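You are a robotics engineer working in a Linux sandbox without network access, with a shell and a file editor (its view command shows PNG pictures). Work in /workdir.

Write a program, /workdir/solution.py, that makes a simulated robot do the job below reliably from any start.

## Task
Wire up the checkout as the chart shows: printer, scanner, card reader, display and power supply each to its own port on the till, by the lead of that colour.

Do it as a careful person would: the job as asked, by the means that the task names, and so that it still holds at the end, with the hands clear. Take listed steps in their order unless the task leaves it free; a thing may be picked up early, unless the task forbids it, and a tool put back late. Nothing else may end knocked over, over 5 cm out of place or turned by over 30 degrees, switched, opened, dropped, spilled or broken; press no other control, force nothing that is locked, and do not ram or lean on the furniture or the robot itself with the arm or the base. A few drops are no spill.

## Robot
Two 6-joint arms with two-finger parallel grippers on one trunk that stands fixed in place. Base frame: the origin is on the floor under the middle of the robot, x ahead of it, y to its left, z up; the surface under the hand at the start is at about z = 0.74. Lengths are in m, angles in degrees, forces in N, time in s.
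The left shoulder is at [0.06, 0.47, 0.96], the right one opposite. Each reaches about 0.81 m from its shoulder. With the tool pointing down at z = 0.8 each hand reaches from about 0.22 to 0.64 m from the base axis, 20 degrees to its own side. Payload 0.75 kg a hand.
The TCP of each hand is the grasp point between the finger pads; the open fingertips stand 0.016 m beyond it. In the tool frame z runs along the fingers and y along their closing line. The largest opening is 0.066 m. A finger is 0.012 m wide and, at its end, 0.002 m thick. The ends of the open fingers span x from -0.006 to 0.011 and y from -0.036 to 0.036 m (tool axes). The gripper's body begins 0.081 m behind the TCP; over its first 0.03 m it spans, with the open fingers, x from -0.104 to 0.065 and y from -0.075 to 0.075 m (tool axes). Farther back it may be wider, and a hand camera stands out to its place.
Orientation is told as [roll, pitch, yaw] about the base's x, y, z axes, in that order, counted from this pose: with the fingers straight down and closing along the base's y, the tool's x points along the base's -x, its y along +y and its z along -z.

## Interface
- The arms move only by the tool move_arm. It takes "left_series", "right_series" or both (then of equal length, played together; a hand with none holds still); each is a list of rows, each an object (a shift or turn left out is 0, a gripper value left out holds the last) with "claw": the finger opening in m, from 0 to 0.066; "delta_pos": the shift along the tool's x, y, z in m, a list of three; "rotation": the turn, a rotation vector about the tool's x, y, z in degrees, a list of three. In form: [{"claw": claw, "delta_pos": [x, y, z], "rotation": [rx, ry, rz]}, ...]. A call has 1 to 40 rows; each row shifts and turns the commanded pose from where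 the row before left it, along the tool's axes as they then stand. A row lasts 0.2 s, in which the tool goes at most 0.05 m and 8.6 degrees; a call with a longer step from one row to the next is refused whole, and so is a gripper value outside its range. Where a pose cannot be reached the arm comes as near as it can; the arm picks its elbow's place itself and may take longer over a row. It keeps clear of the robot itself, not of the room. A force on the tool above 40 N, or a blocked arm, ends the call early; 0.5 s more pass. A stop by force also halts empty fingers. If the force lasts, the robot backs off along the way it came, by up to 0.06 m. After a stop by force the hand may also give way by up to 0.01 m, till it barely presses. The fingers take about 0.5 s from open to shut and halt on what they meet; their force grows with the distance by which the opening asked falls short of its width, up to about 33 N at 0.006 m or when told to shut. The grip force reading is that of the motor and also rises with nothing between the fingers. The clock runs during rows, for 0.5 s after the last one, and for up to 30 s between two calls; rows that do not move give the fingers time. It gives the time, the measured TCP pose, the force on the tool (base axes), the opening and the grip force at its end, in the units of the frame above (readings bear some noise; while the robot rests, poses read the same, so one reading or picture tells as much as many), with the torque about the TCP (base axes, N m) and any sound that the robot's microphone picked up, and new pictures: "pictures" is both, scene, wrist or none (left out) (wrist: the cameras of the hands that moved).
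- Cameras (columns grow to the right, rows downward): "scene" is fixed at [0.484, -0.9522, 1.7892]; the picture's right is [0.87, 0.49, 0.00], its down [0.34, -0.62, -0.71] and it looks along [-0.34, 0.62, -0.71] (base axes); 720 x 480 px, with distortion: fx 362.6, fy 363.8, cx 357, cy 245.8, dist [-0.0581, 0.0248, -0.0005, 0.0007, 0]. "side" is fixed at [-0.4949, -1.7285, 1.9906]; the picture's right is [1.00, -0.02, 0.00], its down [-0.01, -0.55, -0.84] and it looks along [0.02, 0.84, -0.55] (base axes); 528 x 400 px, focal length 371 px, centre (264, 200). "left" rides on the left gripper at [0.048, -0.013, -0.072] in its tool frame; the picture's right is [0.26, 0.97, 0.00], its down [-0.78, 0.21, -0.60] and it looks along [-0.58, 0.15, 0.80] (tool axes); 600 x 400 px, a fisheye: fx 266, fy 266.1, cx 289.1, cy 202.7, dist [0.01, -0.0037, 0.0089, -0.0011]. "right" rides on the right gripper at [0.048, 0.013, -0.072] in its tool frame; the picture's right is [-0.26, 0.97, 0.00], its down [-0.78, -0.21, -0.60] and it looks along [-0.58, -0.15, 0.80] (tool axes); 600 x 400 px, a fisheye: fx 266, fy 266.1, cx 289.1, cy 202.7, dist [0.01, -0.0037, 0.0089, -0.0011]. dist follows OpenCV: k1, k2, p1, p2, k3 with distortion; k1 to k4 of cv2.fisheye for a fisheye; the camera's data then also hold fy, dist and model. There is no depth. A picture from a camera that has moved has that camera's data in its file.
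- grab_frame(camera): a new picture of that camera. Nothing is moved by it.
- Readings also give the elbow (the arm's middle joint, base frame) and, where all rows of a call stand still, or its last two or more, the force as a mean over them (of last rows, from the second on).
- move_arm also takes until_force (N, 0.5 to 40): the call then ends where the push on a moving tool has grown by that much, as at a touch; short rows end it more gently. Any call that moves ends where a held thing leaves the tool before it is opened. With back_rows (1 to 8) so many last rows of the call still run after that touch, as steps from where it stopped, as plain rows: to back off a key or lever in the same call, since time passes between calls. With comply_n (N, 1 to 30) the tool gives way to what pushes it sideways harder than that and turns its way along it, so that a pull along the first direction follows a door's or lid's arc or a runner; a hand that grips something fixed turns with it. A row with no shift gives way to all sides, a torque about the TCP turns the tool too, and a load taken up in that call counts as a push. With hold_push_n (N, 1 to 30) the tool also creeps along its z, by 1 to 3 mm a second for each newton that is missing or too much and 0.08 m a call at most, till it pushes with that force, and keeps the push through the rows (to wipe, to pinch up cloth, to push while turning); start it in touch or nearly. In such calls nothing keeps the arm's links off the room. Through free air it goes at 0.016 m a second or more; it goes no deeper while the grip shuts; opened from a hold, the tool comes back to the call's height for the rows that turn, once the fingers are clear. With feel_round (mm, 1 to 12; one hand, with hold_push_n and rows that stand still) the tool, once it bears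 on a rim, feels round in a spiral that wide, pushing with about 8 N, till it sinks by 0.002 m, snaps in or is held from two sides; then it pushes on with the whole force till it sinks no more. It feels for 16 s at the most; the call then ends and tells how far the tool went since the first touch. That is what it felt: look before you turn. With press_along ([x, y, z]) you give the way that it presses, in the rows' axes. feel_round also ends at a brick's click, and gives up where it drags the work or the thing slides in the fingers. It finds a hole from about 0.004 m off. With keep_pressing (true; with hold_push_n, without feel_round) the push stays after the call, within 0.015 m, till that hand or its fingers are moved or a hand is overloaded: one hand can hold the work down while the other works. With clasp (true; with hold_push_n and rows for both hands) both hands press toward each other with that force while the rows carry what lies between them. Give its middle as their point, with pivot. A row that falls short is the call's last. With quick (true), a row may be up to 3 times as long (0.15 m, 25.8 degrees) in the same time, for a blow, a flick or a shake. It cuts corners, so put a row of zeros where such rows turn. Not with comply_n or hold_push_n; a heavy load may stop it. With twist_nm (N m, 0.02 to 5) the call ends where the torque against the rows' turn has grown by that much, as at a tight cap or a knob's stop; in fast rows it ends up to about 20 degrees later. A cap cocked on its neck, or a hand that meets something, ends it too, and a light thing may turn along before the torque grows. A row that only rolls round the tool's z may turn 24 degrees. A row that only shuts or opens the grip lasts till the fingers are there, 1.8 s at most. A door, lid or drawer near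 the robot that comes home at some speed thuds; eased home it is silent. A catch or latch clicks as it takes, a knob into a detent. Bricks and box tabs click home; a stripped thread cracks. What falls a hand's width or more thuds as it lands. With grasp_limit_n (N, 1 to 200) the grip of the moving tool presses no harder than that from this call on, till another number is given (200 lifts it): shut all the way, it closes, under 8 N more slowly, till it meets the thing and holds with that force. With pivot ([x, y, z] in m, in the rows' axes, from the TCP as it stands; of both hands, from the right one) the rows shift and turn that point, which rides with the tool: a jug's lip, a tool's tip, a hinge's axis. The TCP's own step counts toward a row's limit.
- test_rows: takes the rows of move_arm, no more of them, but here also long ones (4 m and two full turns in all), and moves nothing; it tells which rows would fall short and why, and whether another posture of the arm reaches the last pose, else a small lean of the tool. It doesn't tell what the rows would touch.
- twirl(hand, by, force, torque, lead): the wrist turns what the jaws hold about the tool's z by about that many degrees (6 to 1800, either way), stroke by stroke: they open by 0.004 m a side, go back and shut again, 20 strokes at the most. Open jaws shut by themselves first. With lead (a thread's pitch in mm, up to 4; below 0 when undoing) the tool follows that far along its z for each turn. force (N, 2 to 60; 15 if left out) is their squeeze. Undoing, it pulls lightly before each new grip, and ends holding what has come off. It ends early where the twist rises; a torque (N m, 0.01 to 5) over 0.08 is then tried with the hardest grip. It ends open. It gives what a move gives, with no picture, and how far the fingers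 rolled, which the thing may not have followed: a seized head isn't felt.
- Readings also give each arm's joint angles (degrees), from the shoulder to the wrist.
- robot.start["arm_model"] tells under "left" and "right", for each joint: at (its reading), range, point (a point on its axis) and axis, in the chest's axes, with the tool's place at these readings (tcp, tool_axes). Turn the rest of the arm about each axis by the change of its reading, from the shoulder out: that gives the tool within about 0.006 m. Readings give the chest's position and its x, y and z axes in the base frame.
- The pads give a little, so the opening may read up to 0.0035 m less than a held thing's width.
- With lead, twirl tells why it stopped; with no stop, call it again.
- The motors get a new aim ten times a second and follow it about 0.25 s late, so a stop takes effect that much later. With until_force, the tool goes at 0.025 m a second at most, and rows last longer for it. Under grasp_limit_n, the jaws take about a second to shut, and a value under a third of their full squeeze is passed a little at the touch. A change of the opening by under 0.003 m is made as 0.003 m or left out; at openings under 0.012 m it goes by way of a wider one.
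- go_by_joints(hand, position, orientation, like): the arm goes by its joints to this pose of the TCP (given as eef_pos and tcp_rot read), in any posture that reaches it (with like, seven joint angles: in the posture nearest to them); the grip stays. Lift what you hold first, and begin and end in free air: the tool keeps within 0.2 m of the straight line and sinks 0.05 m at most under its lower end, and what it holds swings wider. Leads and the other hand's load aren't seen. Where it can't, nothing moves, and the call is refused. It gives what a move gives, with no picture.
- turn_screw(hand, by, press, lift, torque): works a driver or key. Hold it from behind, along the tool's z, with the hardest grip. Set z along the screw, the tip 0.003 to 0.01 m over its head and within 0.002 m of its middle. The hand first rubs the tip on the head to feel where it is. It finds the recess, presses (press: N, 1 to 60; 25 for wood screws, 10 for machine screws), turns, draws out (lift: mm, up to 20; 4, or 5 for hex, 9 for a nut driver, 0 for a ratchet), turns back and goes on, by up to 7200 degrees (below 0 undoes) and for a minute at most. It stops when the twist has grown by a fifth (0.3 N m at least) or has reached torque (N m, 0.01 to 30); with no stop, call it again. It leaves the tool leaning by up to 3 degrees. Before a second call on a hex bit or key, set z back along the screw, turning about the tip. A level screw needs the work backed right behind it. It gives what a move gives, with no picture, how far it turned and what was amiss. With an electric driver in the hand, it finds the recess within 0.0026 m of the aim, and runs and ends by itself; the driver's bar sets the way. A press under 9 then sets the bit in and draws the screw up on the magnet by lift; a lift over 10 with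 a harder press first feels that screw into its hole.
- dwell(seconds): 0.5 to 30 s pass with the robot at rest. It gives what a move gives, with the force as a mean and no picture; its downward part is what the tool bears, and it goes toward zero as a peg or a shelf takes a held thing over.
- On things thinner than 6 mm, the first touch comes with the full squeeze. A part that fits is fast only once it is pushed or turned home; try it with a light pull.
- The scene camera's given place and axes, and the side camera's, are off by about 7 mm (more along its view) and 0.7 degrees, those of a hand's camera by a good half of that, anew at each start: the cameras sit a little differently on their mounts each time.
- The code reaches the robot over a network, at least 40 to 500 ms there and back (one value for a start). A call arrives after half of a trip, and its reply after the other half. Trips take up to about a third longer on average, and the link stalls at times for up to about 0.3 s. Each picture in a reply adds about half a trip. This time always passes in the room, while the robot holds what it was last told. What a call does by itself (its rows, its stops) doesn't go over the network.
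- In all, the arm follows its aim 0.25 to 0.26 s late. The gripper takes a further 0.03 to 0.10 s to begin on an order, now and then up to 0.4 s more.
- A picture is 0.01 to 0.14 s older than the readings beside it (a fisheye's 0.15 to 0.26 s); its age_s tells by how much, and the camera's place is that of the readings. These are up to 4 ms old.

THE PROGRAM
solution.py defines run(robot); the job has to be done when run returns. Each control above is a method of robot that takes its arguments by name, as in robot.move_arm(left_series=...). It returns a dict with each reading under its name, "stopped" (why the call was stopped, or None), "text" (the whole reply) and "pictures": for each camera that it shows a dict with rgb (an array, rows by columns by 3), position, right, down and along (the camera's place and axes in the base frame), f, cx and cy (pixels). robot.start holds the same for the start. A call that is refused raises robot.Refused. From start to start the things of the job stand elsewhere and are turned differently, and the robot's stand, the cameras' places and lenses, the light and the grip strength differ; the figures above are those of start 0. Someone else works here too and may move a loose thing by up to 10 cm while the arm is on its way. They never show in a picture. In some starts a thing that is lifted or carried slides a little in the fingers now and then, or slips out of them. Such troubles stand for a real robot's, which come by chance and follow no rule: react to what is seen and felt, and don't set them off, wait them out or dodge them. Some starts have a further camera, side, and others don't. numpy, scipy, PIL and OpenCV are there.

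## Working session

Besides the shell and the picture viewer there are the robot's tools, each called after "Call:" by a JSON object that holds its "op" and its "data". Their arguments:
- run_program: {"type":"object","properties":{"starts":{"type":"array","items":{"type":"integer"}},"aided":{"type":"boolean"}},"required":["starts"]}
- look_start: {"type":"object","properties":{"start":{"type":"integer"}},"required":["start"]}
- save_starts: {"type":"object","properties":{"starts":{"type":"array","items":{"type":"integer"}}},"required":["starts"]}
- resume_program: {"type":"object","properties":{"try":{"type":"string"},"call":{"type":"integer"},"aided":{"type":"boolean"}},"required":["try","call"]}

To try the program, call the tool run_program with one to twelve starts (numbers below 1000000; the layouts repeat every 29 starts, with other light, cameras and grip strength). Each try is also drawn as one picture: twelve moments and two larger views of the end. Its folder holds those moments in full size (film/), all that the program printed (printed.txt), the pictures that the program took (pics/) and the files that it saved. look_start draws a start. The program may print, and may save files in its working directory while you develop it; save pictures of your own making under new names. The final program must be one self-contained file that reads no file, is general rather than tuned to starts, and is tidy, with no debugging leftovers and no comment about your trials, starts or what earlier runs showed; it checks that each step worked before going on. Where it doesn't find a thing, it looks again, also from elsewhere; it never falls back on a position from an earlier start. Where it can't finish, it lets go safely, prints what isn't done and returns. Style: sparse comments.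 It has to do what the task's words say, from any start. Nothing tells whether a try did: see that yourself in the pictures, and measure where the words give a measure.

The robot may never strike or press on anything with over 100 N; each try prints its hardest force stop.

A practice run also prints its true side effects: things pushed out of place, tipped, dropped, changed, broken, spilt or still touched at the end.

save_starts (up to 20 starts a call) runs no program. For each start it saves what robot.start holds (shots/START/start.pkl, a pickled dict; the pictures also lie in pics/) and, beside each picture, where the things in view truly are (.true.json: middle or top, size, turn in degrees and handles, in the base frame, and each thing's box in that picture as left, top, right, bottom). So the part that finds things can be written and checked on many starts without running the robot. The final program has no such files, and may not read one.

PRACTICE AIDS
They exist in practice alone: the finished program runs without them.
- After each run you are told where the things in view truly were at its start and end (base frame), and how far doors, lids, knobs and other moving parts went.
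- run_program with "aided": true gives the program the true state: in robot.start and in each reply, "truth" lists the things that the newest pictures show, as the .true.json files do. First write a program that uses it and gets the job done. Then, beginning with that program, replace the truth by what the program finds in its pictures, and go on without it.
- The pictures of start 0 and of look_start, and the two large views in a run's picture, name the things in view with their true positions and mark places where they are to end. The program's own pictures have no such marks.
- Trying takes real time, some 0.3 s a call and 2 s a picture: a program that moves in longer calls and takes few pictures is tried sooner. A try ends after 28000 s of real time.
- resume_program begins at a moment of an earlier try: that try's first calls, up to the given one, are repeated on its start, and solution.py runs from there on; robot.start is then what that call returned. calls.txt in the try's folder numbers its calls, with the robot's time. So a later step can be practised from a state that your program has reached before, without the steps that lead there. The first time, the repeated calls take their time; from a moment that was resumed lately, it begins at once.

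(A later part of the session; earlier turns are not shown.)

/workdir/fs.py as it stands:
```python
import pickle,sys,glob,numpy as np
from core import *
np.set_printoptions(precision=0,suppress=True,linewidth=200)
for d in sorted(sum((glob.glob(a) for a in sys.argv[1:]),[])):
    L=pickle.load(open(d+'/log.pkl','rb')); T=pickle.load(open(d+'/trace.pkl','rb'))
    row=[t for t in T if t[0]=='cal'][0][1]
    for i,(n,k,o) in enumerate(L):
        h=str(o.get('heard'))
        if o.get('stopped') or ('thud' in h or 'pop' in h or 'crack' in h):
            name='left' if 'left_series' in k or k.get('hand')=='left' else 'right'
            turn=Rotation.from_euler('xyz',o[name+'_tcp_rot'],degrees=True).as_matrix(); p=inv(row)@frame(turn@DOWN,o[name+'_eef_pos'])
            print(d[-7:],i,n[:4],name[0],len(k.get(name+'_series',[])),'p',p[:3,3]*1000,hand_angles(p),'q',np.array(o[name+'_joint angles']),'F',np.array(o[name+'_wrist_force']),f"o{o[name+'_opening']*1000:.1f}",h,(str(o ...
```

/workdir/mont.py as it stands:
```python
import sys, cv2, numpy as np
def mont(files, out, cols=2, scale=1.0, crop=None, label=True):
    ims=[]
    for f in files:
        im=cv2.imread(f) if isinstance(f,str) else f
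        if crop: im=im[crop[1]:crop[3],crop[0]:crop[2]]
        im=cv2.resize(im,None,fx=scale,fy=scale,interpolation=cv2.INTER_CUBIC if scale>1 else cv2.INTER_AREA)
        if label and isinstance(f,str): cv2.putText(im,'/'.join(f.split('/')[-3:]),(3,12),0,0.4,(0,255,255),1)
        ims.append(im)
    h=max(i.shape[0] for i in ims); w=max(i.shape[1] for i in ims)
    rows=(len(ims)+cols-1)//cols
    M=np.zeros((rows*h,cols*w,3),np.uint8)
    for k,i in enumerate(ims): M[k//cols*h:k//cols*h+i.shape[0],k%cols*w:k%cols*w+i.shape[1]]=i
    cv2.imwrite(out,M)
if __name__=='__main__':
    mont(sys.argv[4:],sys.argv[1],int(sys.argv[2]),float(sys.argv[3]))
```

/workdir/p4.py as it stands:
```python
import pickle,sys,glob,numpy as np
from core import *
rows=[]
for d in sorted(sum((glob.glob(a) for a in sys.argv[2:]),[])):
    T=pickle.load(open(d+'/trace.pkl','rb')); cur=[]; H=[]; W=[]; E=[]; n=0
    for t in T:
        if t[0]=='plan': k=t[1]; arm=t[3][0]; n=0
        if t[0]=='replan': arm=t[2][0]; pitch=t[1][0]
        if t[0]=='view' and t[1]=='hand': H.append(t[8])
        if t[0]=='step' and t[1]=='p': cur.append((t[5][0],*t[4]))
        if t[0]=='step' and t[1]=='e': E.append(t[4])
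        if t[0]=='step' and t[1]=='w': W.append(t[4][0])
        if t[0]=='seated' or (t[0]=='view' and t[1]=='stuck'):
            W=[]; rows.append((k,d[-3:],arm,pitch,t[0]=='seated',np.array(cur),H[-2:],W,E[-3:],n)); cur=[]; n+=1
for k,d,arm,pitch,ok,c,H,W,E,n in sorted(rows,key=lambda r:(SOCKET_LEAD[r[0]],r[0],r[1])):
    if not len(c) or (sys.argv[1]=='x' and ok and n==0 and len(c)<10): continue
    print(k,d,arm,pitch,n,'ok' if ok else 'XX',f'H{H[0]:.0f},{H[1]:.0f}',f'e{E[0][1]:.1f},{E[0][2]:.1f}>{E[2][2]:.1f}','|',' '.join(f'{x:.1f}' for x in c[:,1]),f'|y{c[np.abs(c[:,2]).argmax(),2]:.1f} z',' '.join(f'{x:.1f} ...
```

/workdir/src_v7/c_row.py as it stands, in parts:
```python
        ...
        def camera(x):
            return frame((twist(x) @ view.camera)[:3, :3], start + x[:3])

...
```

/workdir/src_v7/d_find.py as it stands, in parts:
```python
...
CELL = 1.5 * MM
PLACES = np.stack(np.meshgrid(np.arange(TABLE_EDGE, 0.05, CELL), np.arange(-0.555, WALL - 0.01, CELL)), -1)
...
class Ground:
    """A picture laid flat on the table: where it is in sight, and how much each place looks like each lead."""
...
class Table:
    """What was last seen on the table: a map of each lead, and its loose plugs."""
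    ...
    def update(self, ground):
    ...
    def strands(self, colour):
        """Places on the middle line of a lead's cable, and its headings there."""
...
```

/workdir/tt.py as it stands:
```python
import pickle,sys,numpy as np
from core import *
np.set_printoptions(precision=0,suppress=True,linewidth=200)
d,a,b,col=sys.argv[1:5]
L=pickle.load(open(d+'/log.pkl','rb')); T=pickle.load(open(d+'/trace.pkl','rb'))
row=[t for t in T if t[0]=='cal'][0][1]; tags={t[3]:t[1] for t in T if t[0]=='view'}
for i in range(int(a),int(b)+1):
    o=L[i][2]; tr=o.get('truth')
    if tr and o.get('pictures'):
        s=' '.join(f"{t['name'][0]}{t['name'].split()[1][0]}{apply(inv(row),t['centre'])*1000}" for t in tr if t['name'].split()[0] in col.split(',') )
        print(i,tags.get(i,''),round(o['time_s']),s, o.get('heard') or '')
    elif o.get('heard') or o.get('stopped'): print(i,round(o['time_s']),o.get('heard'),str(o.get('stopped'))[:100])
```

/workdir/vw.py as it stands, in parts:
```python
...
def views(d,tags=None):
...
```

View /workdir/v/a.png

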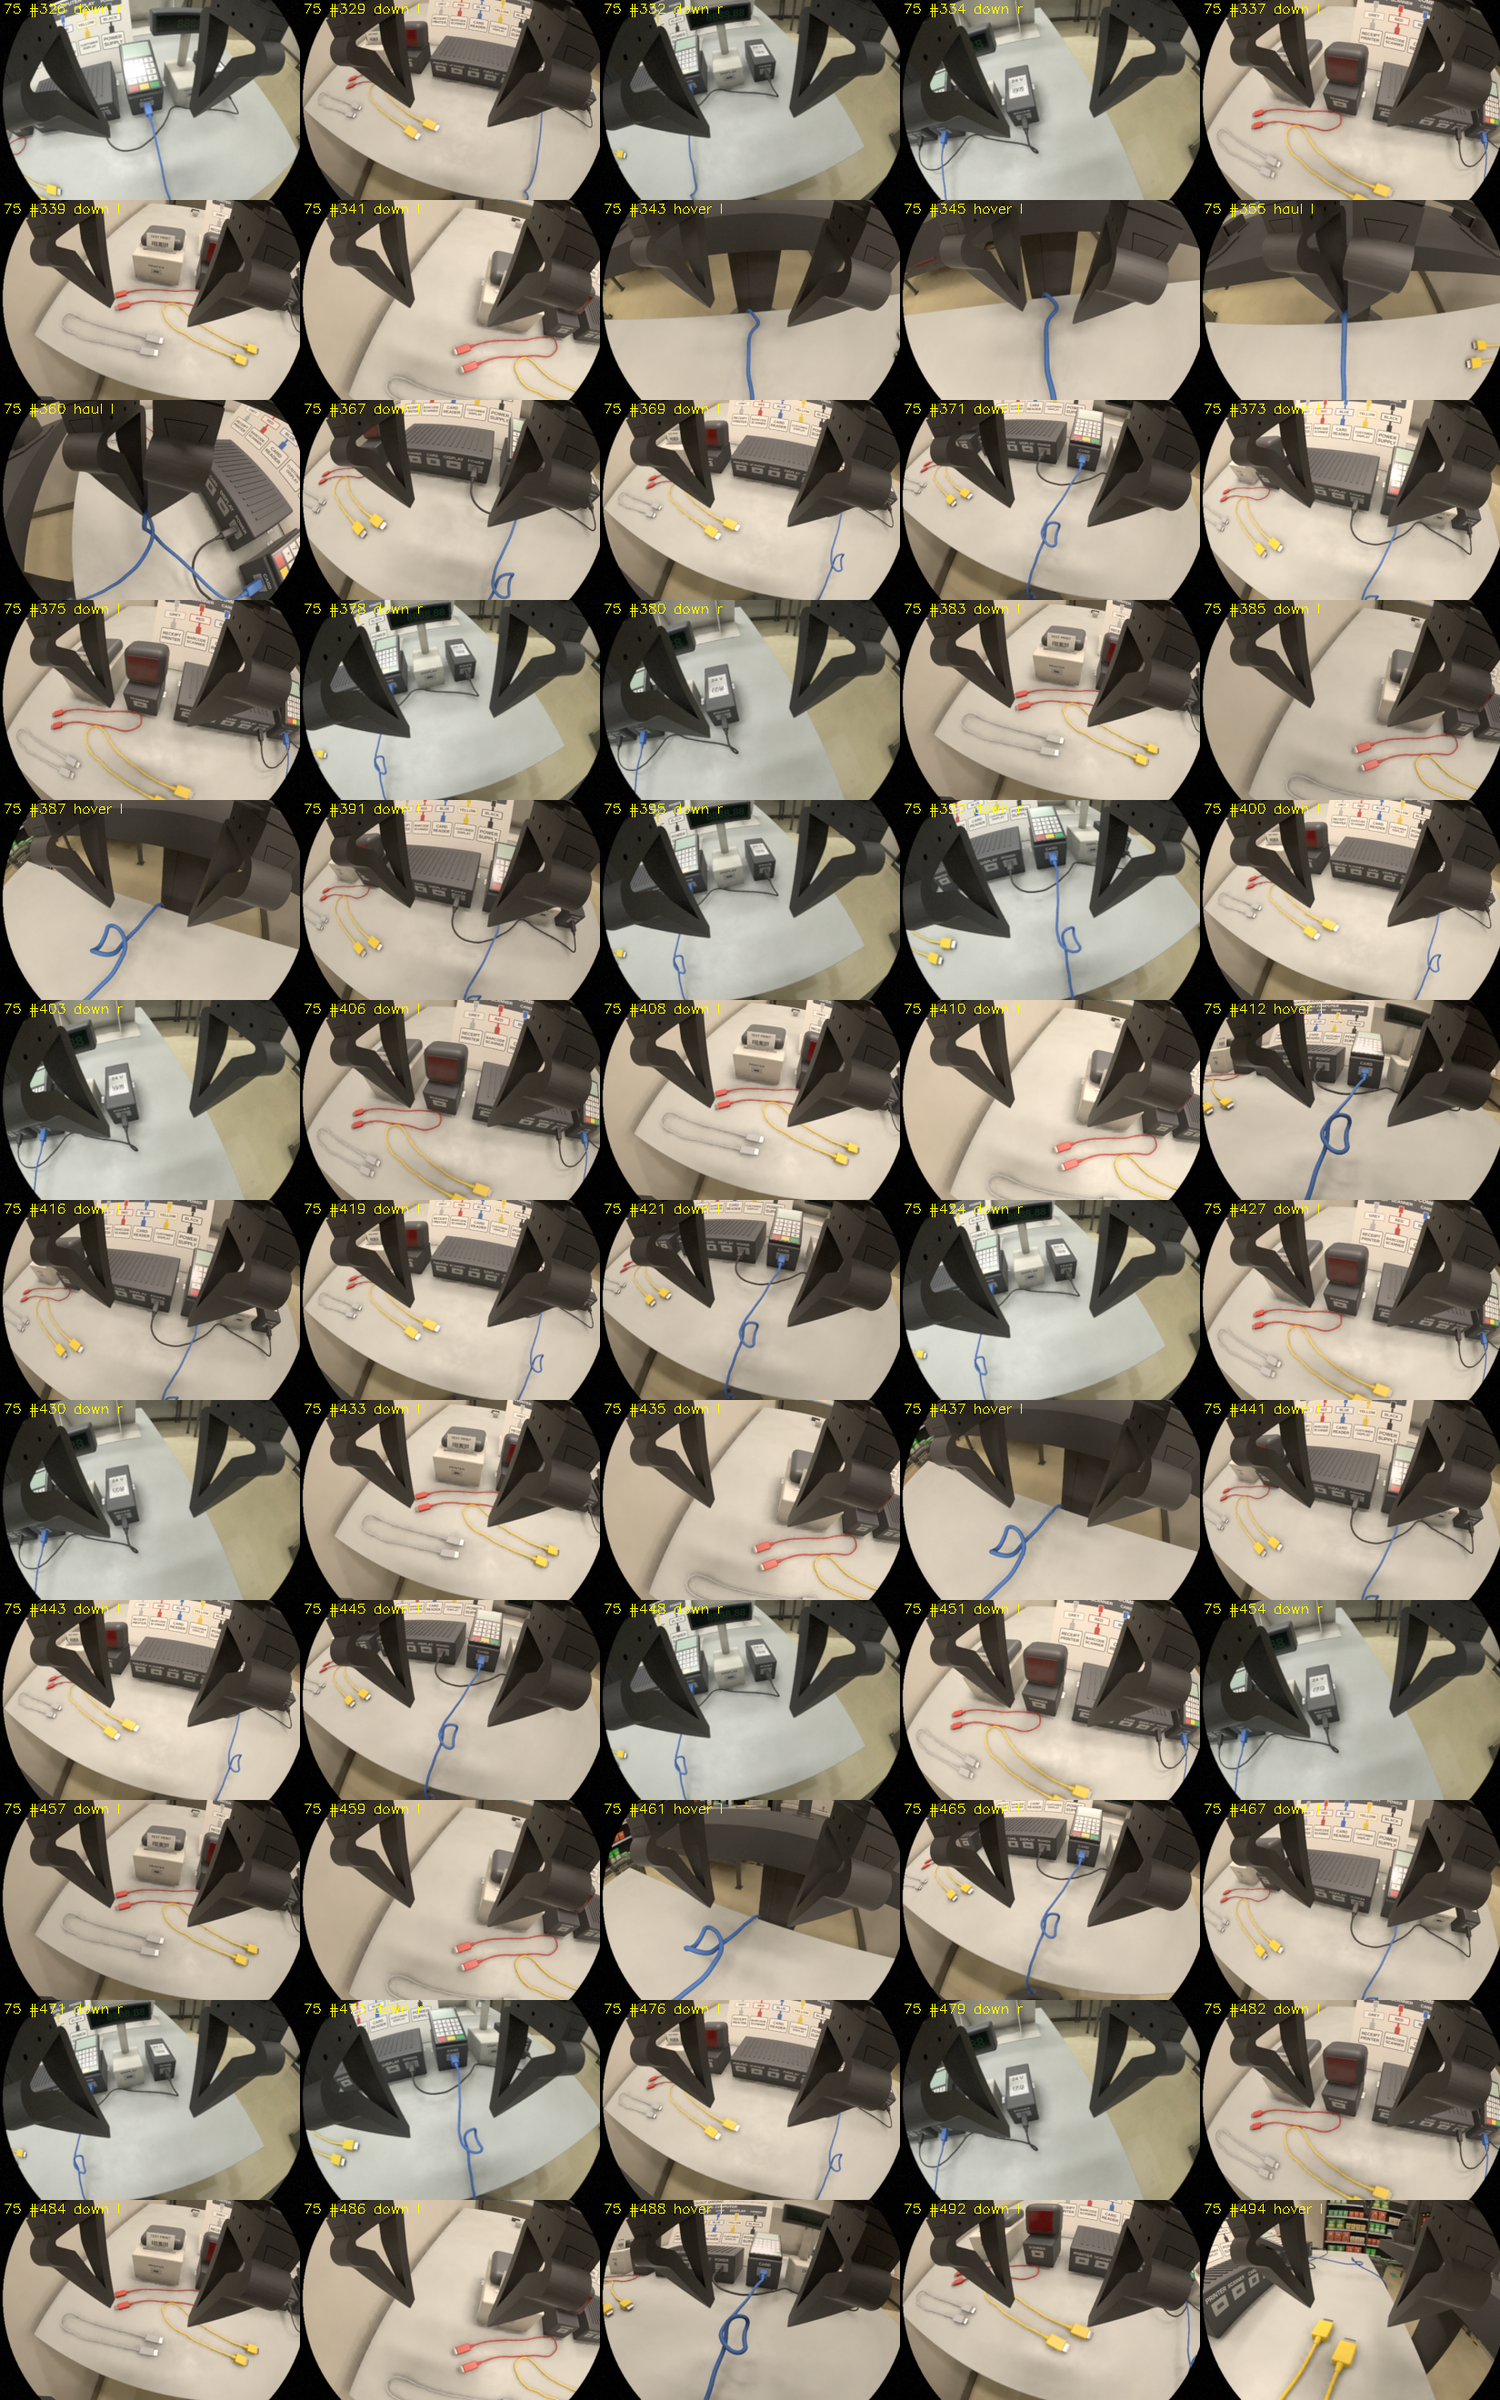

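```bash
cd /workdir && cat > q1.py <<'E'
from vw import *
np.set_printoptions(precision=0,suppress=True,linewidth=200)
d='runs/020_start75'; ims=[]
for v in views(d,['hover','down']):
    if v.i not in (343,345,371,373,378,387,412,437): continue
    tb=Table(); g=Ground(v,[]); tb.update(g); p,h=tb.strands('blue')
    print(v.i,v.camera[:3,3]*1000,v.more[1][:2,3]*1000 if v.tag=='hover' else '',len(p)); s=p[:,0]<-.2
    print(np.c_[p[s]*1000,h[s]][::5].tolist().__repr__()[:0], [tuple(np.round(r).astype(int).tolist()) for r in np.c_[p[s]*1000,h[s]][::6]])
    im=np.dstack([tb.leads['blue']]*3)*255; rows=(PLACES[:,0,1]>-.25)&(PLACES[:,0,1]<-.05)
    for q in p: 
        j,i=np.round((q-PLACES[0,0])/CELL).astype(int); im[i,j]=(0,0,255)
    im=cv2.resize(im[rows].astype(np.uint8).transpose(1,0,2)[::-1,::-1],None,fx=2,fy=2,interpolation=0); cv2.putText(im,str(v.i),(3,14),0,.5,(0,255,255)); ims.append(im)
mont(ims,'v/a.png',4)
E
python q1.py
```

```text
343 [-185. -174.  152.] [-241. -173.] 134
 [(-209, -180, -7), (-200, -180, -4), (-217, -179, -6), (-208, -179, -7), (-236, -177, -12), (-227, -177, -5), (-218, -177, -6), (-209, -177, -6), (-233, -176, -9), (-224, -176, -4), (-238, -174, -16), (-241, -173, -23), (-248, -170, -42), (-252, -167, -41), (-254, -165, -26), (-260, -164, 11), (-260, -162, 11)]
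345 [-185. -175.  118.] [-241. -173.] 129
 [(-209, -180, -6), (-200, -180, -4), (-217, -179, -6), (-208, -179, -6), (-235, -177, -10), (-226, -177, -5), (-217, -177, -6), (-241, -176, -20), (-232, -176, -8), (-223, -176, -4), (-236, -174, -13), (-247, -171, -39), (-246, -170, -38), (-250, -167, -43), (-264, -164, 8), (-254, -164, -26), (-259, -162, 0)]
371 [-263. -186.  220.]  542
 [(-200, -168, -27), (-203, -164, -75), (-203, -159, 79), (-202, -156, 72), (-205, -150, -28), (-209, -149, -11), (-200, -149, 10), (-253, -147, -2), (-244, -147, -3), (-235, -147, 0), (-226, -147, -2), (-217, -147, -6), (-208, -147, -11), (-260, -146, 2), (-252, -146, -3), (-242, -146, -3), (-233, -146, 0), (-224, -146, -3), (-215, -146, -7), (-258, -144, 1), (-248, -144, -3)]
373 [-170. -130.  281.]  266
 []
378 [-249. -291.  276.]  317
 [(-202, -153, -21), (-203, -150, -56), (-205, -146, -90), (-244, -143, 4), (-250, -141, 5), (-241, -141, 5), (-232, -141, 7), (-246, -140, 4), (-236, -140, 7), (-227, -140, 6), (-218, -140, 1), (-209, -140, -16), (-232, -138, 7), (-223, -138, 4), (-214, -138, -3), (-205, -138, 13), (-212, -137, -4)]
387 [-181. -116.  151.] [-229. -140.] 355
 [(-217, -195, 2), (-212, -194, 12), (-218, -192, -15), (-209, -192, 11), (-200, -192, 2), (-206, -191, 7), (-223, -189, -68), (-224, -186, -87), (-224, -182, 78), (-223, -179, 69), (-220, -176, 60), (-217, -173, 57), (-215, -170, 50), (-205, -168, -12), (-212, -167, 13), (-203, -167, -16), (-214, -165, 5), (-224, -164, -23), (-215, -164, -11), (-227, -162, -18), (-206, -162, 20), (-229, -161, -17), (-241, -159, -11), (-232, -159, -16), (-244, -158, -10), (-235, -158, -14), (-247, -156, -12), (-259, -155, -16), (-250, -155, -14), (-260, -153, -14), (-265, -152, -7), (-264, -150, -9)]
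412 [-278. -175.  125.] [-174. -171.] 411
 [(-208, -147, -4), (-236, -146, -1), (-227, -146, 2), (-218, -146, 0), (-209, -146, -4), (-200, -146, -5), (-229, -144, 2), (-220, -144, 0), (-211, -144, -3)]
437 [-183. -115.  153.] [-229. -141.] 351
 [(-215, -195, 6), (-209, -194, 11), (-212, -192, 10), (-203, -192, 6), (-211, -191, 11), (-202, -191, 5), (-224, -188, -80), (-224, -185, 88), (-224, -182, 78), (-221, -179, 68), (-220, -176, 61), (-217, -173, 57), (-214, -170, 42), (-200, -168, -24), (-205, -167, -4), (-217, -165, -31), (-206, -165, 8), (-215, -164, -17), (-227, -162, -18), (-218, -162, -25), (-230, -161, -17), (-202, -161, 23), (-233, -159, -15), (-246, -158, -11), (-236, -158, -12), (-250, -156, -13), (-241, -156, -11), (-253, -155, -15), (-265, -153, -7), (-256, -153, -16), (-260, -152, -13)]
```

View /workdir/v/a.png

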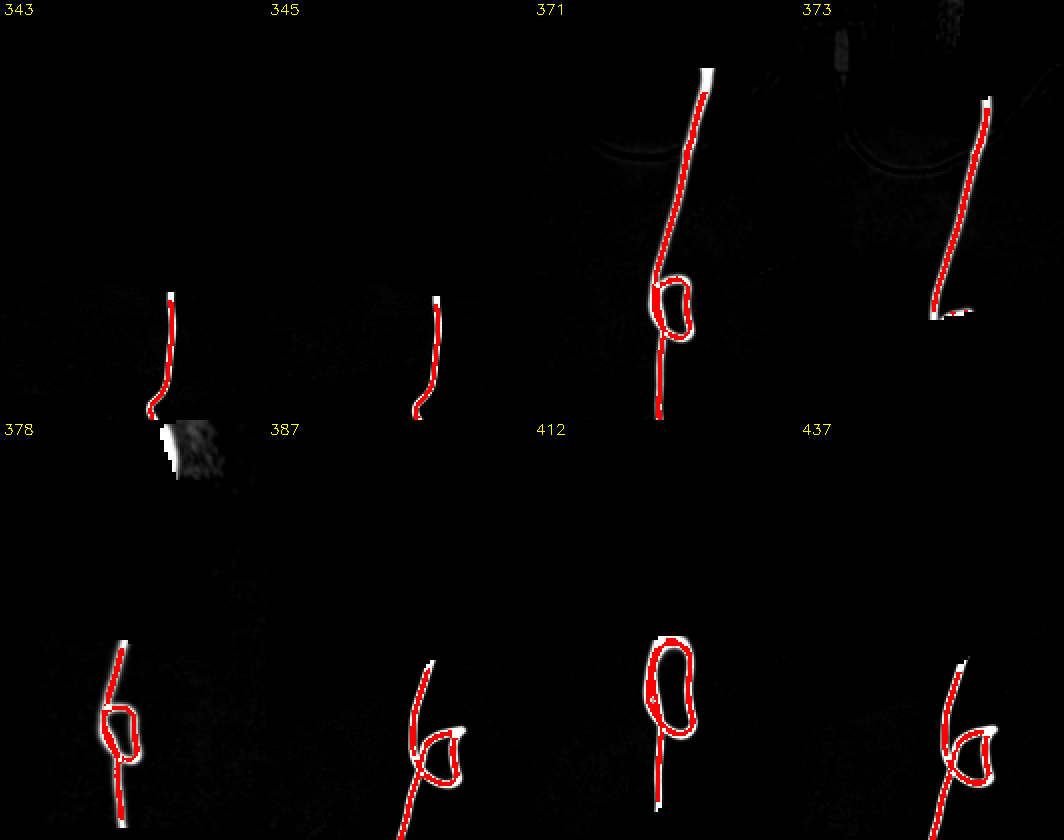

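```bash
cd /workdir && python tr.py vg runs/020_start88 | cut -c1-260 | tail -22; python fs.py 'runs/020*' | cut -c1-200
```

```text
#97 rel6 l0,1 -0.1 (-65,76,110)->[-120.     4.2]90 >l-12,1,T -0.2 (-67,75,111) g[ 1.1 -0.1 -0.3] 
#117 6 r-25,-9 0.6 (-139,37,126) >r-25,-9 0.5 (-138,32,131) g[ 0.2 -0.2 -1.3] ('back',) OK 
#157 9 r-15,-9 0.3 (-94,36,105) >r-15,-12 0.1 (-95,38,106) g[-1.5 -0.  -1.3] OK 
#212 7 r-25,0 0.8 (-196,-95,138) >r-25,0 0.9 (-199,-90,138) g[-0.2  0.4 -0.7] OK 
#255 4 r-35,0 -0.0 (-200,-99,76) >r-35,0 -0.0 (-198,-97,76) g[-0.6  0.5 -0.9] OK 
#300 rel5 l-12,-1 -0.4 (-199,26,-112r89)->[-116.  -114.9]-30 >l-25,1 -0.7 (-194,23,-107) g[-3.6  0.4 -4.7]C high 
#314 rel5 l-25,0 -0.7 (-194,25,-106)->[-120.    32.7]-90 >l-25,2 -0.7 (-195,22,-107) g[-2.7  1.3 -4.9]C high 
#326 rel5 l-25,1 -0.7 (-195,25,-107)->[-140.   -87.3]-90 >l-25,2 -0.7 (-195,22,-107) g[-3.1  0.7 -4. ]C g[-6.6  3.  -7.3]C high 
#342 haul5 l0,0 1.7 (-110,256,-23)->[-195.  -80.]159 g[ 1.2  0.8 -5.3] 
#388 haul5 r0,0 1.5 (-188,-98,-6)->[-195.  -20.]-157 g[-0.  -1.   1.6]C g[-0.5  0.3 -2.2]C 
#435 haul5 r0,0 1.7 (-166,-18,-7)->[-195.   20.]3 g[-0.5  0.3 -1.4] o-4.4 grip 
#451 8 r-25,0 0.6 (-158,-258,-90) >r-25,0 0.8 (-159,-262,-90) g[-3.5  2.7 -5.2] high 
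#464 8 r-25,0 0.8 (-158,-258,-91) >r-25,0 0.9 (-159,-262,-91) g[-3.3 -0.8 -4.7] high 
#476 8 r-25,0 0.9 (-158,-258,-91) >r-25,0 1.0 (-159,-261,-91) g[-3.1  2.  -7.2] high 
#491 haul8 r0,0 1.8 (-170,-15,-3)->[-195. -180.]5 g[ 0.3  0.5 -1.6] o-4.4 grip 
#507 8 r-25,0 0.9 (-161,-249,-94) >r-25,0 1.1 (-162,-253,-94) g[-2.3 -0.4 -3.8] OK 
#549 1 l-25,0 1.0 (-67,354,63) >l-25,0 1.0 (-69,356,63) g[-1.   0.7 -0.6] OK 
#590 3 l-25,0,a5 0.5 (-109,359,41) >l-25,0,a5 0.3 (-110,360,42) g[-0.   2.3 -1.1]C g[-1.3  0.8 -1.6]C OK 
#636 0 l-15,0 0.5 (-29,495,50) >l-15,0 0.6 (-30,497,51) g[ 0.1 -0.6 -2.3] OK 
#685 2 l-10,6 0.4 (-78,494,34) >l-30,10 0.5 (-78,495,32) g[-2.4  0.7 -1.8] x#742 x#782 o-17.1 grip 
#803 2 l-20,0 1.0 (-47,68,-50) >l-25,0 1.0 (-46,69,-44) g[ 0.9  0.5 -2.3] ('back',) OK 
#865 5 r-20,6 0.7 (-54,-212,47) >r-25,0 0.8 (-51,-211,44) g[ 1.3 -0.5 -0.7] ('back',) OK 
start75 563 move l 2 p [-15. -46.  60.] [-26.  -0.  -0.] q [ 45.  49.   0.  68. -24.  46.  59.] F [-2.  2.  4.] o19.8 None row 2 ( the force on the tool passed its limit at 40 N (th
start77 393 move l 2 p [-21. -55.  60.] [-30.  -4.   1.] q [ 57.  58.   0.  52. -30.  56.  67.] F [-3.  2.  2.] o19.9 None row 2 ( the force on the tool passed its limit at 40 N (th
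start78 321 move l 2 p [-13. -44.  60.] [-22.  -1.   1.] q [ 54.  64.   0.  37. -19.  68.  59.] F [-3.  6. -0.] o19.9 None row 2 ( the force on the tool passed its limit at 40 N (th
```

```bash
cd /workdir && python tt.py runs/020_start88 298 512 yellow | grep -v down | cut -c1-200; python vw.py runs/020_start88 298 512 close,haul,hover 6 0.5
```

```text
301 hover 495 yl[-141.  163.    6.] yp[-190.   41.    8.] yp[-172.   28.    8.] 
303 close 498 yl[-141.  163.    6.] yp[-190.   41.    8.] yp[-172.   28.    8.] 
305 close 501 yl[-141.  163.    6.] yp[-190.   41.    8.] yp[-172.   28.    8.] 
315 hover 522 yl[-141.  163.    6.] yp[-190.   41.    8.] yp[-172.   28.    8.] 
317 close 525 yl[-141.  163.    6.] yp[-190.   41.    8.] yp[-172.   28.    8.] 
327 hover 546 yl[-142.  163.    6.] yp[-190.   41.    8.] yp[-171.   28.    8.] 
329 close 548 yl[-142.  163.    6.] yp[-190.   41.    8.] yp[-171.   28.    8.] 
343 hover 575 yl[-141.  161.    6.] yp[-190.   40.    8.] yp[-168.   24.    8.] 
346 hover 580 yl[-141.  161.    6.] yp[-168.   24.    8.] 
361 haul 597 yl[-137.  258.  249.] yp[-163.  269.  118.] yp[-115.  245.  111.] 
365 haul 606 yl[-124.  174.  250.] yp[-97. 169. 119.] yp[-148.  184.  112.] 
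367 haul 608 yl[-122.  172.  219.] yp[-95. 162.  87.] yp[-146.  182.   80.] 
389 hover 650 yl[-168.   -7.   13.] yp[-109.  107.    8.] yp[-158.  136.    8.] 
391 hover 653 yl[-168.   -7.   13.] yp[-109.  107.    8.] yp[-158.  136.    8.] 
407 haul 677 yl[-151. -113.  261.] yp[-161.  -94.  149.] yp[-162. -116.  110.] 
413 haul 688 yl[-126. -272.  257.] yp[-120. -270.  141.] yp[-137. -279.  109.] 
415 haul 690 yl[-122. -274.  227.] yp[-116. -275.  111.] yp[-133. -284.   79.] 
436 hover 726 yl[-173. -107.   13.] yp[-141. -219.   10.] yp[-154. -250.    8.] 
438 hover 729 yl[-173. -107.   13.] yp[-141. -219.   10.] yp[-154. -250.    8.] 
452 hover 754 yl[-172. -104.   14.] yp[-138. -222.   10.] yp[-158. -242.    8.] 
454 close 756 yl[-172. -104.   14.] yp[-138. -222.   10.] yp[-158. -242.    8.] 
465 hover 777 yl[-173. -103.   14.] yp[-137. -219.   10.] yp[-158. -242.    8.] 
467 close 779 yl[-173. -103.   14.] yp[-137. -219.   10.] yp[-158. -242.    8.] 
477 hover 799 yl[-172. -103.   14.] yp[-136. -218.   10.] yp[-158. -242.    8.] 
479 close 802 yl[-172. -103.   14.] yp[-136. -218.   10.] yp[-158. -242.    8.] 
492 hover 825 yl[-172. -103.   14.] yp[-136. -218.   10.] yp[-158. -242.    8.] 
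494 hover 828 yl[-172. -103.   14.] yp[-136. -218.   10.] yp[-158. -242.    8.] 
508 hover 852 yl[-170. -100.   14.] yp[-134. -221.   10.] yp[-159. -233.    8.] 
510 close 855 yl[-170. -100.   14.] yp[-134. -221.   10.] yp[-159. -233.    8.] 
```

View /workdir/v/a.png

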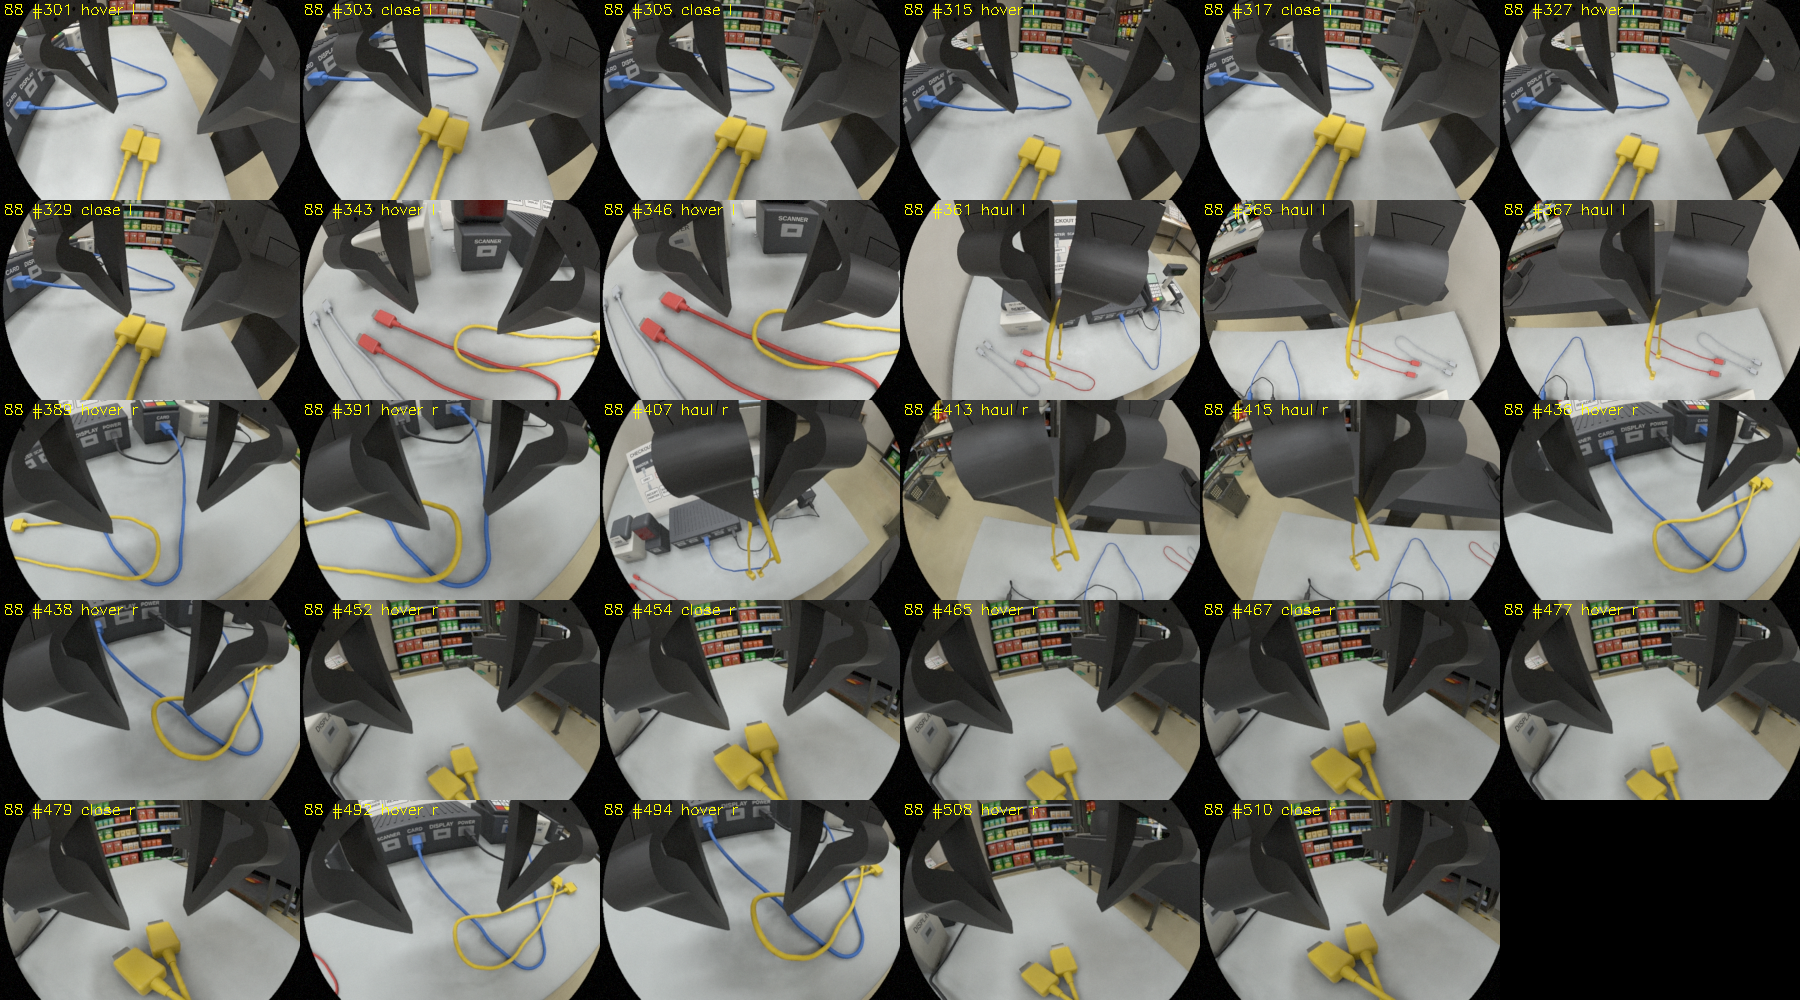

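```bash
cd /workdir && python p4.py x 'runs/020*' | cut -c1-230; python p2.py 'runs/020*' | cut -c1-200
```

```text
6 119 l -20 0 ok H16,13 e0.0,-0.0>0.5 | 1.1 2.1 2.4 3.6 3.7 4.2 4.5 5.1 5.4 5.9 6.0 6.1 6.2 8.9 |y-1.0 z -0.2 -0.2 0.0 0.0 -0.2 -0.2 -0.1 -0.2 -0.2 -0.2 -0.1 | w 
6 124 r -40 0 ok H11,8 e-0.3,-0.2>-0.1 | 1.1 1.6 1.9 2.7 3.8 5.1 5.7 6.7 7.8 9.0 10.8 |y-0.8 z -0.5 -0.5 -0.1 0.1 0.4 0.6 0.9 1.0 | w 
6 t76 r -25 0 ok H16,10 e0.3,0.4>-0.0 | 1.4 2.1 2.7 2.8 3.2 4.2 5.0 5.3 5.7 5.8 6.1 6.3 8.6 10.2 |y2.1 z 0.0 0.1 0.2 0.2 0.2 0.3 0.2 0.3 -0.1 0.3 0.1 | w 
6 t78 r -25 0 ok H17,9 e-0.5,-0.1>-0.7 | 1.2 1.8 2.0 2.9 3.6 4.0 4.8 6.1 7.1 10.1 |y-1.1 z -0.6 -0.4 -0.3 -0.6 -0.4 -0.2 1.1 | w 
9 116 r -10 0 ok H20,14 e-0.2,0.2>0.0 | 1.4 1.6 2.4 3.2 3.8 4.7 5.2 5.8 7.9 10.1 |y0.3 z 0.0 0.1 -0.1 -0.1 0.0 0.4 0.3 | w 
9 128 r -10 0 ok H19,12 e0.5,0.7>0.1 | 0.8 1.2 2.2 3.3 3.6 4.0 4.8 5.0 8.0 9.8 |y0.7 z 0.1 0.1 -0.1 0.0 0.0 0.6 0.9 | w 
4 121 r -25 0 XX H24,25 e-0.4,0.7>-0.0 | 1.8 2.2 2.4 6.0 6.8 7.0 7.9 7.9 8.1 8.3 8.6 8.8 8.9 9.0 |y2.0 z -0.1 -0.0 -0.1 0.2 0.1 0.3 0.3 0.2 0.5 0.6 0.5 | w 8.6 8.5 8.4 -25.0
4 121 r -25 1 XX H23,23 e0.6,0.5>0.0 | 1.8 2.2 2.8 3.0 5.3 6.7 7.9 8.5 8.7 9.1 9.1 9.2 9.2 9.3 |y2.2 z -0.1 0.4 0.1 0.4 0.4 0.4 0.7 0.7 0.7 0.7 0.6 | w 8.7 8.6 7.1 -30.9
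4 121 r -25 2 ok H24,24 e-0.6,0.0>-0.0 | 1.4 2.0 3.5 4.7 6.5 7.1 7.3 9.3 12.1 |y1.4 z 0.2 0.1 -0.0 0.0 0.1 0.2 | w 
7 t75 r -25 0 ok H21,21 e0.6,-0.2>-0.5 | 2.8 3.3 3.5 4.3 6.8 8.5 10.8 12.4 12.5 12.6 13.7 |y1.1 z -0.2 -0.1 -0.2 -0.3 -0.1 -0.2 -0.4 -0.2 | w 
0 121 l -10 0 XX H22,24 e0.5,-0.2>0.1 | 1.6 1.9 1.9 2.1 2.2 2.3 2.7 3.0 |y-0.5 z 0.2 0.2 0.2 0.3 0.3 | w 2.7 2.6 0.9 -8.6
0 121 l -10 1 ok H24,25 e0.7,0.7>0.4 | 1.4 1.7 2.0 2.4 3.3 5.7 8.4 |y-0.4 z 0.6 0.7 0.6 1.0 | w 
0 128 l -20 0 XX H19,17 e-0.2,0.1>0.2 | 1.1 1.8 1.9 2.2 2.3 2.6 2.8 3.0 |y-0.7 z 0.3 0.3 0.2 0.2 0.2 | w 2.6 2.5 1.0 -8.3
0 128 l -20 1 ok H20,20 e0.8,0.2>0.6 | 0.9 1.3 1.7 2.9 2.9 3.6 4.1 4.8 6.2 7.9 9.0 |y-0.4 z 0.5 0.6 0.6 0.7 1.3 1.8 2.1 1.8 | w 
0 t77 l -15 0 XX H19,19 e-0.8,0.1>0.0 | 0.3 1.7 2.2 2.3 2.3 2.5 2.5 2.8 |y-1.0 z 0.1 0.2 0.2 0.2 0.2 | w 2.4 -4.1
0 t77 l -15 1 ok H18,18 e-0.6,1.3>1.0 | 0.7 0.8 1.5 2.2 3.3 4.1 6.0 8.4 |y-0.5 z 1.2 1.1 1.2 1.4 1.5 | w 
2 121 l -30 0 XX H20,20 e0.7,0.1>0.3 | 0.8 0.9 2.9 3.1 3.1 3.3 3.3 3.6 |y1.0 z 0.2 0.0 0.0 -0.1 -0.2 | w 5.5 5.4 5.4 5.1 -29.7
2 121 l -30 1 ok H22,24 e-0.5,0.5>0.5 | 0.5 0.6 0.8 3.7 4.0 6.1 9.2 |y-1.4 z 0.3 0.3 0.2 0.1 | w 
2 128 l -20 0 XX H16,17 e0.0,1.1>0.8 | 0.0 1.8 2.0 2.1 2.2 2.1 2.3 3.1 |y-1.0 z 0.7 0.7 0.7 0.8 0.7 | w 2.7 2.6 2.4 -23.8
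2 128 l -20 1 ok H20,20 e-0.3,0.8>1.1 | 1.6 2.0 2.5 3.3 4.3 7.6 |y-1.1 z 1.0 1.2 1.0 | w 
2 t88 l -30 0 XX H17,17 e-1.4,1.1>-0.7 | 0.4 0.4 0.4 0.4 0.5 0.6 |y-1.7 z -0.8 -0.8 -0.8 | w -1.8
2 t88 l -30 1 XX H18,19 e-0.0,1.4>0.5 | 0.5 0.5 2.0 2.4 2.4 2.5 2.8 5.3 7.3 8.6 9.8 14.6 |y-0.8 z 0.6 0.6 0.5 0.5 1.6 2.3 2.5 2.4 2.6 | w 15.1 14.9 14.9 14.8 14.6 11.0 -27.9
2 t91 l -25 0 XX H22,19 e-1.3,-0.6>-0.2 | -0.3 -0.3 -0.2 -0.2 -0.1 -0.1 |y-2.4 z -0.2 -0.2 -0.2 | w -1.9
2 t91 l -25 1 ok H22,22 e0.0,1.4>0.5 | 1.9 2.5 2.6 3.3 3.9 4.3 4.7 7.6 |y-0.9 z 0.5 0.7 0.7 0.3 0.6 | w 
1 t75 l -20 0 XX H22,22 e0.0,-0.0>0.1 | 2.5 2.8 2.9 3.1 3.2 3.2 3.3 3.4 |y-0.3 z -0.2 -0.2 -0.0 -0.0 -0.0 | w 3.2 3.0 1.0 -10.0
1 t75 l -20 1 ok H22,24 e0.3,1.2>0.9 | 1.5 1.9 2.7 3.1 4.5 6.0 7.8 |y-0.4 z 0.8 0.7 0.5 0.8 | w 
1 t77 l -40 0 ok H16,17 e-0.6,0.6>0.3 | 1.6 1.8 2.1 2.5 3.7 3.8 4.0 4.1 7.1 9.0 |y-1.0 z 0.2 0.4 0.3 0.2 0.1 0.6 0.3 | w 
3 116 l -10 0 XX H20,19 e-0.4,0.2>0.3 | 0.1 0.3 0.3 2.2 2.3 2.4 2.8 2.9 |y-1.9 z 0.0 0.0 0.0 -0.3 -0.2 | w 2.4 2.1 -12.3
3 116 l -10 1 XX H19,20 e-1.3,0.5>0.1 | -0.1 -0.2 0.3 2.2 2.4 3.7 3.8 3.9 4.2 5.1 6.7 6.8 6.9 6.9 |y-2.2 z 0.2 0.2 0.4 0.3 0.3 0.4 1.5 2.4 2.4 2.4 2.3 | w 6.6 6.5 6.4 6.3 6.2 6.1 6.0
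3 116 l -10 2 ok H20,19 e-1.3,0.5>0.1 | 5.7 5.7 5.8 5.9 5.9 6.2 6.4 6.6 6.7 7.1 8.8 |y-1.2 z 0.3 0.3 0.1 0.2 0.1 0.1 0.2 0.5 | w 
3 128 l -25 0 ok H17,20 e-0.5,0.2>-0.0 | 1.6 2.2 2.8 2.9 4.4 4.6 4.9 5.2 7.3 9.8 |y-1.3 z -0.2 -0.1 -0.1 -0.0 0.0 0.0 -0.2 | w 
5 116 l -35 0 XX H22,23 e2.0,-1.2>-0.9 | 1.2 1.2 2.0 2.8 3.0 3.1 3.2 3.4 |y-1.8 z -0.7 -0.6 -0.6 -0.4 -0.5 | w 3.1 3.3 3.1 3.2 3.1 -59.2
5 116 l -35 1 ok H25,24 e1.4,0.1>0.2 | 0.7 1.7 1.9 2.8 3.4 3.5 3.6 5.3 8.1 |y-1.5 z 0.4 0.3 0.5 0.4 0.4 0.2 | w 
5 121 r -25 0 ok H23,24 e0.0,0.3>-0.2 | 1.5 2.6 3.2 3.2 5.1 5.2 5.4 5.6 5.7 5.9 8.7 |y1.9 z -0.2 0.0 0.0 -0.0 -0.1 -0.1 -0.1 -0.1 | w 
5 124 l -30 0 ok H23,25 e-0.8,0.3>-0.4 | 0.2 0.4 0.4 3.2 4.4 5.0 5.2 5.3 5.8 5.8 5.9 9.8 |y-1.8 z -1.4 -1.5 -1.6 -1.6 -1.7 -2.2 -2.2 -2.1 -1.2 | w 
5 t75 l -25 0 XX H20,22 e-0.8,0.4>-0.5 | 0.7 0.7 0.8 0.8 0.9 1.0 |y-1.6 z -0.8 -0.9 -0.9 | w -3.3
5 t75 l -25 1 XX H19,22 e-0.5,0.8>0.1 | 1.0 0.9 1.3 3.4 3.7 4.0 4.2 4.2 6.6 8.9 9.1 |y-1.2 z -0.1 -0.2 -0.3 -0.3 -0.3 1.3 2.0 2.0 | w 8.7 8.5 8.4 8.3 8.2 8.2 -24.8
5 t76 l -30 0 XX H15,17 e-0.4,0.9>-0.4 | 1.1 1.1 1.2 2.9 3.0 3.0 3.0 3.5 |y-1.9 z -1.3 -1.4 -1.3 -1.2 -1.1 | w 2.7 -11.0
5 t76 l -30 1 ok H19,22 e-0.3,1.3>0.6 | 0.8 0.8 0.8 3.0 4.0 4.7 4.7 5.8 7.7 9.6 |y-1.8 z -0.3 -0.2 -0.3 -0.3 -0.1 0.3 0.3 | w 
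5 t77 l -25 0 XX H18,17 e0.6,0.0>0.5 | 1.3 2.2 2.6 2.7 2.9 3.0 3.0 3.2 |y-0.9 z 0.4 0.6 0.6 0.6 0.5 | w 2.7 -11.8
5 t77 l -25 1 XX H19,21 e-0.3,1.5>1.3 | 1.4 1.4 2.7 3.0 3.4 3.4 3.4 3.4 |y-1.2 z 1.0 0.8 0.8 0.9 0.8 | w 3.1 3.1 -22.9
5 t77 l -25 2 XX H20,21 e-1.0,-1.7>-0.6 | 0.7 0.6 0.7 2.8 2.9 3.0 3.0 3.2 3.1 3.2 3.4 3.6 3.7 |y-2.1 z -1.2 -1.1 -1.1 -1.1 -1.1 -1.0 -0.9 -0.9 -0.8 -0.8 | w 2.9 -11.8
5 t77 l -25 3 ok H21,22 e-0.5,-0.6>-0.2 | 1.3 2.1 2.9 3.7 3.7 3.8 3.8 3.8 4.1 6.7 10.0 |y-1.3 z -0.2 -0.1 -0.2 -0.2 -0.1 -0.1 0.1 0.3 | w 
5 t78 l -20 0 XX H19,19 e-1.1,0.1>0.1 | 0.4 0.3 0.3 2.6 2.9 3.0 3.2 3.8 4.0 5.7 6.6 8.9 8.9 |y-2.1 z -0.8 -0.7 -0.7 -0.7 0.6 0.5 1.0 1.0 1.2 1.2 | w 8.8 8.9 8.8 8.7 8.6 6.8 -52.8
5 t91 l -35 0 XX H21,24 e-0.1,0.3>0.6 | 0.3 0.4 0.4 0.4 0.5 0.5 |y-1.4 z 0.3 0.2 0.2 | w -1.7
5 t91 l -35 1 ok H23,25 e-0.2,0.4>0.4 | 1.1 1.3 1.4 2.9 3.1 3.3 3.6 5.0 5.4 5.2 8.4 |y-0.7 z 0.3 0.3 0.3 0.3 0.3 0.2 0.3 0.4 | w 
8 119 r -30 0 ok H24,23 e0.1,-0.2>-0.4 | 1.6 2.7 2.8 3.0 4.2 4.7 6.2 7.1 7.4 9.1 |y0.8 z -0.2 -0.2 -0.2 -0.3 -0.2 -0.2 0.0 | w 
5 116 l -35 False err [-0.3 -0.6 -0.4] dip 0.2 true -1 yaw 0.1 true 0.0 H23 z0 -0.8 zend -0.5 y0 -1.1 -1.8
3 116 l -10 False err [ 0.2 -0.1 -0. ] dip 0.8 true -1 yaw 0.0 true 1.0 H19 z0 0.3 zend -0.2 y0 -1.6 -1.6
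3 116 l -10 False err [ 0.8 -0.2 -1.1] dip 0.2 true 1 yaw -0.0 true 0.0 H20 z0 0.1 zend 2.3 y0 -1.7 -2.1
4 121 r -25 False err [ 0.5  0.  -0.4] dip 0.2 true 1 yaw 0.2 true 1.0 H25 z0 -0.1 zend 0.5 y0 0.5 2.0
4 121 r -25 False err [0.1 0.1 0.3] dip 0.1 true 1 yaw -0.2 true -1.0 H23 z0 0.0 zend 0.6 y0 0.8 2.2
0 121 l -10 False err [ 0.8  0.3 -0.9] dip 1.6 true 0 yaw 0.2 true 0.0 H24 z0 0.1 zend 0.3 y0 -0.5 0.2
2 121 l -30 False err [ 0.2 -0.7 -0.5] dip -0.1 true 0 yaw -0.1 true 0.0 H20 z0 0.2 zend -0.2 y0 -0.7 1.0
0 128 l -20 False err [ 0.6 -0.2 -0.4] dip 0.4 true 0 yaw 0.2 true 0.0 H17 z0 0.2 zend 0.2 y0 -0.7 0.1
2 128 l -20 False err [ 0.3 -0.2 -0.6] dip -1.9 true 3 yaw 0.3 true 1.0 H17 z0 0.7 zend 0.7 y0 -1.0 -0.5
5 t75 l -25 False err [-0.3 -0.8  0.1] dip -0.0 true 2 yaw 0.0 true -1.0 H22 z0 -0.6 zend -0.9 y0 -1.6 -1.2
5 t75 l -25 False err [-0.4 -0.1  0.1] dip -0.5 true 2 yaw 0.1 true -1.0 H22 z0 -0.0 zend 2.0 y0 -1.2 0.1
1 t75 l -20 False err [ 0.2  0.1 -0.4] dip 0.1 true 0 yaw 0.0 true 1.0 H22 z0 0.2 zend -0.0 y0 -0.1 0.1
5 t76 l -30 False err [-0.4  0.4 -1.3] dip 0.4 true -1 yaw 0.3 true 1.0 H17 z0 -1.1 zend -1.1 y0 -1.9 -0.7
0 t76 l -10 True err [ 1.   0.4 -1. ] dip -0.1 true 1 yaw -0.1 true 0.0 H21 z0 -0.4 zend 2.1 y0 -0.5 0.2
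5 t77 l -25 False err [-0.9  0.3 -0.4] dip 0.0 true 2 yaw 0.1 true 1.0 H17 z0 0.4 zend 0.5 y0 -0.6 -0.2
5 t77 l -25 False err [-0.3  0.4 -0.1] dip 0.2 true 1 yaw -0.1 true 1.0 H21 z0 1.3 zend 0.8 y0 -1.2 -0.1
5 t77 l -25 False err [-0.8 -0.1  0.1] dip 0.2 true 0 yaw 0.2 true 1.0 H21 z0 -1.3 zend -0.8 y0 -2.1 -0.5
0 t77 l -15 False err [ 1.  -0.3 -0.2] dip -0.1 true 0 yaw 0.2 true 0.0 H19 z0 0.0 zend 0.2 y0 -1.0 -0.1
5 t78 l -20 False err [-0.5 -0.2 -0.1] dip -0.3 true 1 yaw 0.0 true 1.0 H19 z0 0.1 zend 1.2 y0 -2.1 -1.0
2 t78 l -30 True err [-0.1 -0.4 -0.1] dip 0.4 true -1 yaw 0.0 true 0.0 H19 z0 0.4 zend 1.5 y0 -0.2 0.5
2 t88 l -30 False err [-0.6 -0.8 -0. ] dip 0.2 true 0 yaw 0.1 true 0.0 H17 z0 -0.7 zend -0.8 y0 -1.7 -1.6
2 t88 l -30 False err [ 0.6 -0.8 -1.1] dip 0.0 true 0 yaw 0.2 true -1.0 H19 z0 0.4 zend 2.6 y0 -0.8 -0.5
5 t91 l -35 False err [-0.2 -0.4 -0.3] dip 0.0 true 0 yaw 0.2 true -1.0 H24 z0 0.5 zend 0.2 y0 -1.4 -1.4
2 t91 l -25 False err [ 0.4  0.1 -0.8] dip 0.7 true -1 yaw 0.2 true 0.0 H19 z0 -0.1 zend -0.2 y0 -2.3 -2.1
grey 22 [ 0.5 -0.2 -0.6 -0.3  0.1  0.   0.1  0.4  0.7 -0.5  0.1] [0.5 0.3 0.4 0.7 0.9 0.1 0.4 0.4 0.5 0.5 0.5]
red 24 [-0.2 -0.3 -0.2  0.2 -0.2  0.   0.5  0.1  0.2 -0.7  0.1] [0.5 0.4 0.4 1.1 1.  0.1 0.6 0.3 0.4 0.4 0.6]
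blue 23 [ 0.3 -0.3 -0.3 -0.3  1.4 -0.   0.2 -0.1  0.2  0.2  0.4] [0.4 0.3 0.5 1.  1.3 0.2 0.5 0.7 0.5 0.4 0.8]
yellow 24 [-0.5 -0.2 -0.2 -0.   0.7 -0.   0.  -0.1  0.2  0.2  0.1] [0.4 0.3 0.5 0.8 1.2 0.1 0.5 0.2 0.4 1.  0.8]
black 24 [-0.3 -0.2 -0.5  0.1  0.6 -0.   0.1  0.   0.4  0.1  0.4] [0.4 0.3 0.4 1.  1.2 0.1 0.3 0.4 0.4 0.4 0.6]
```

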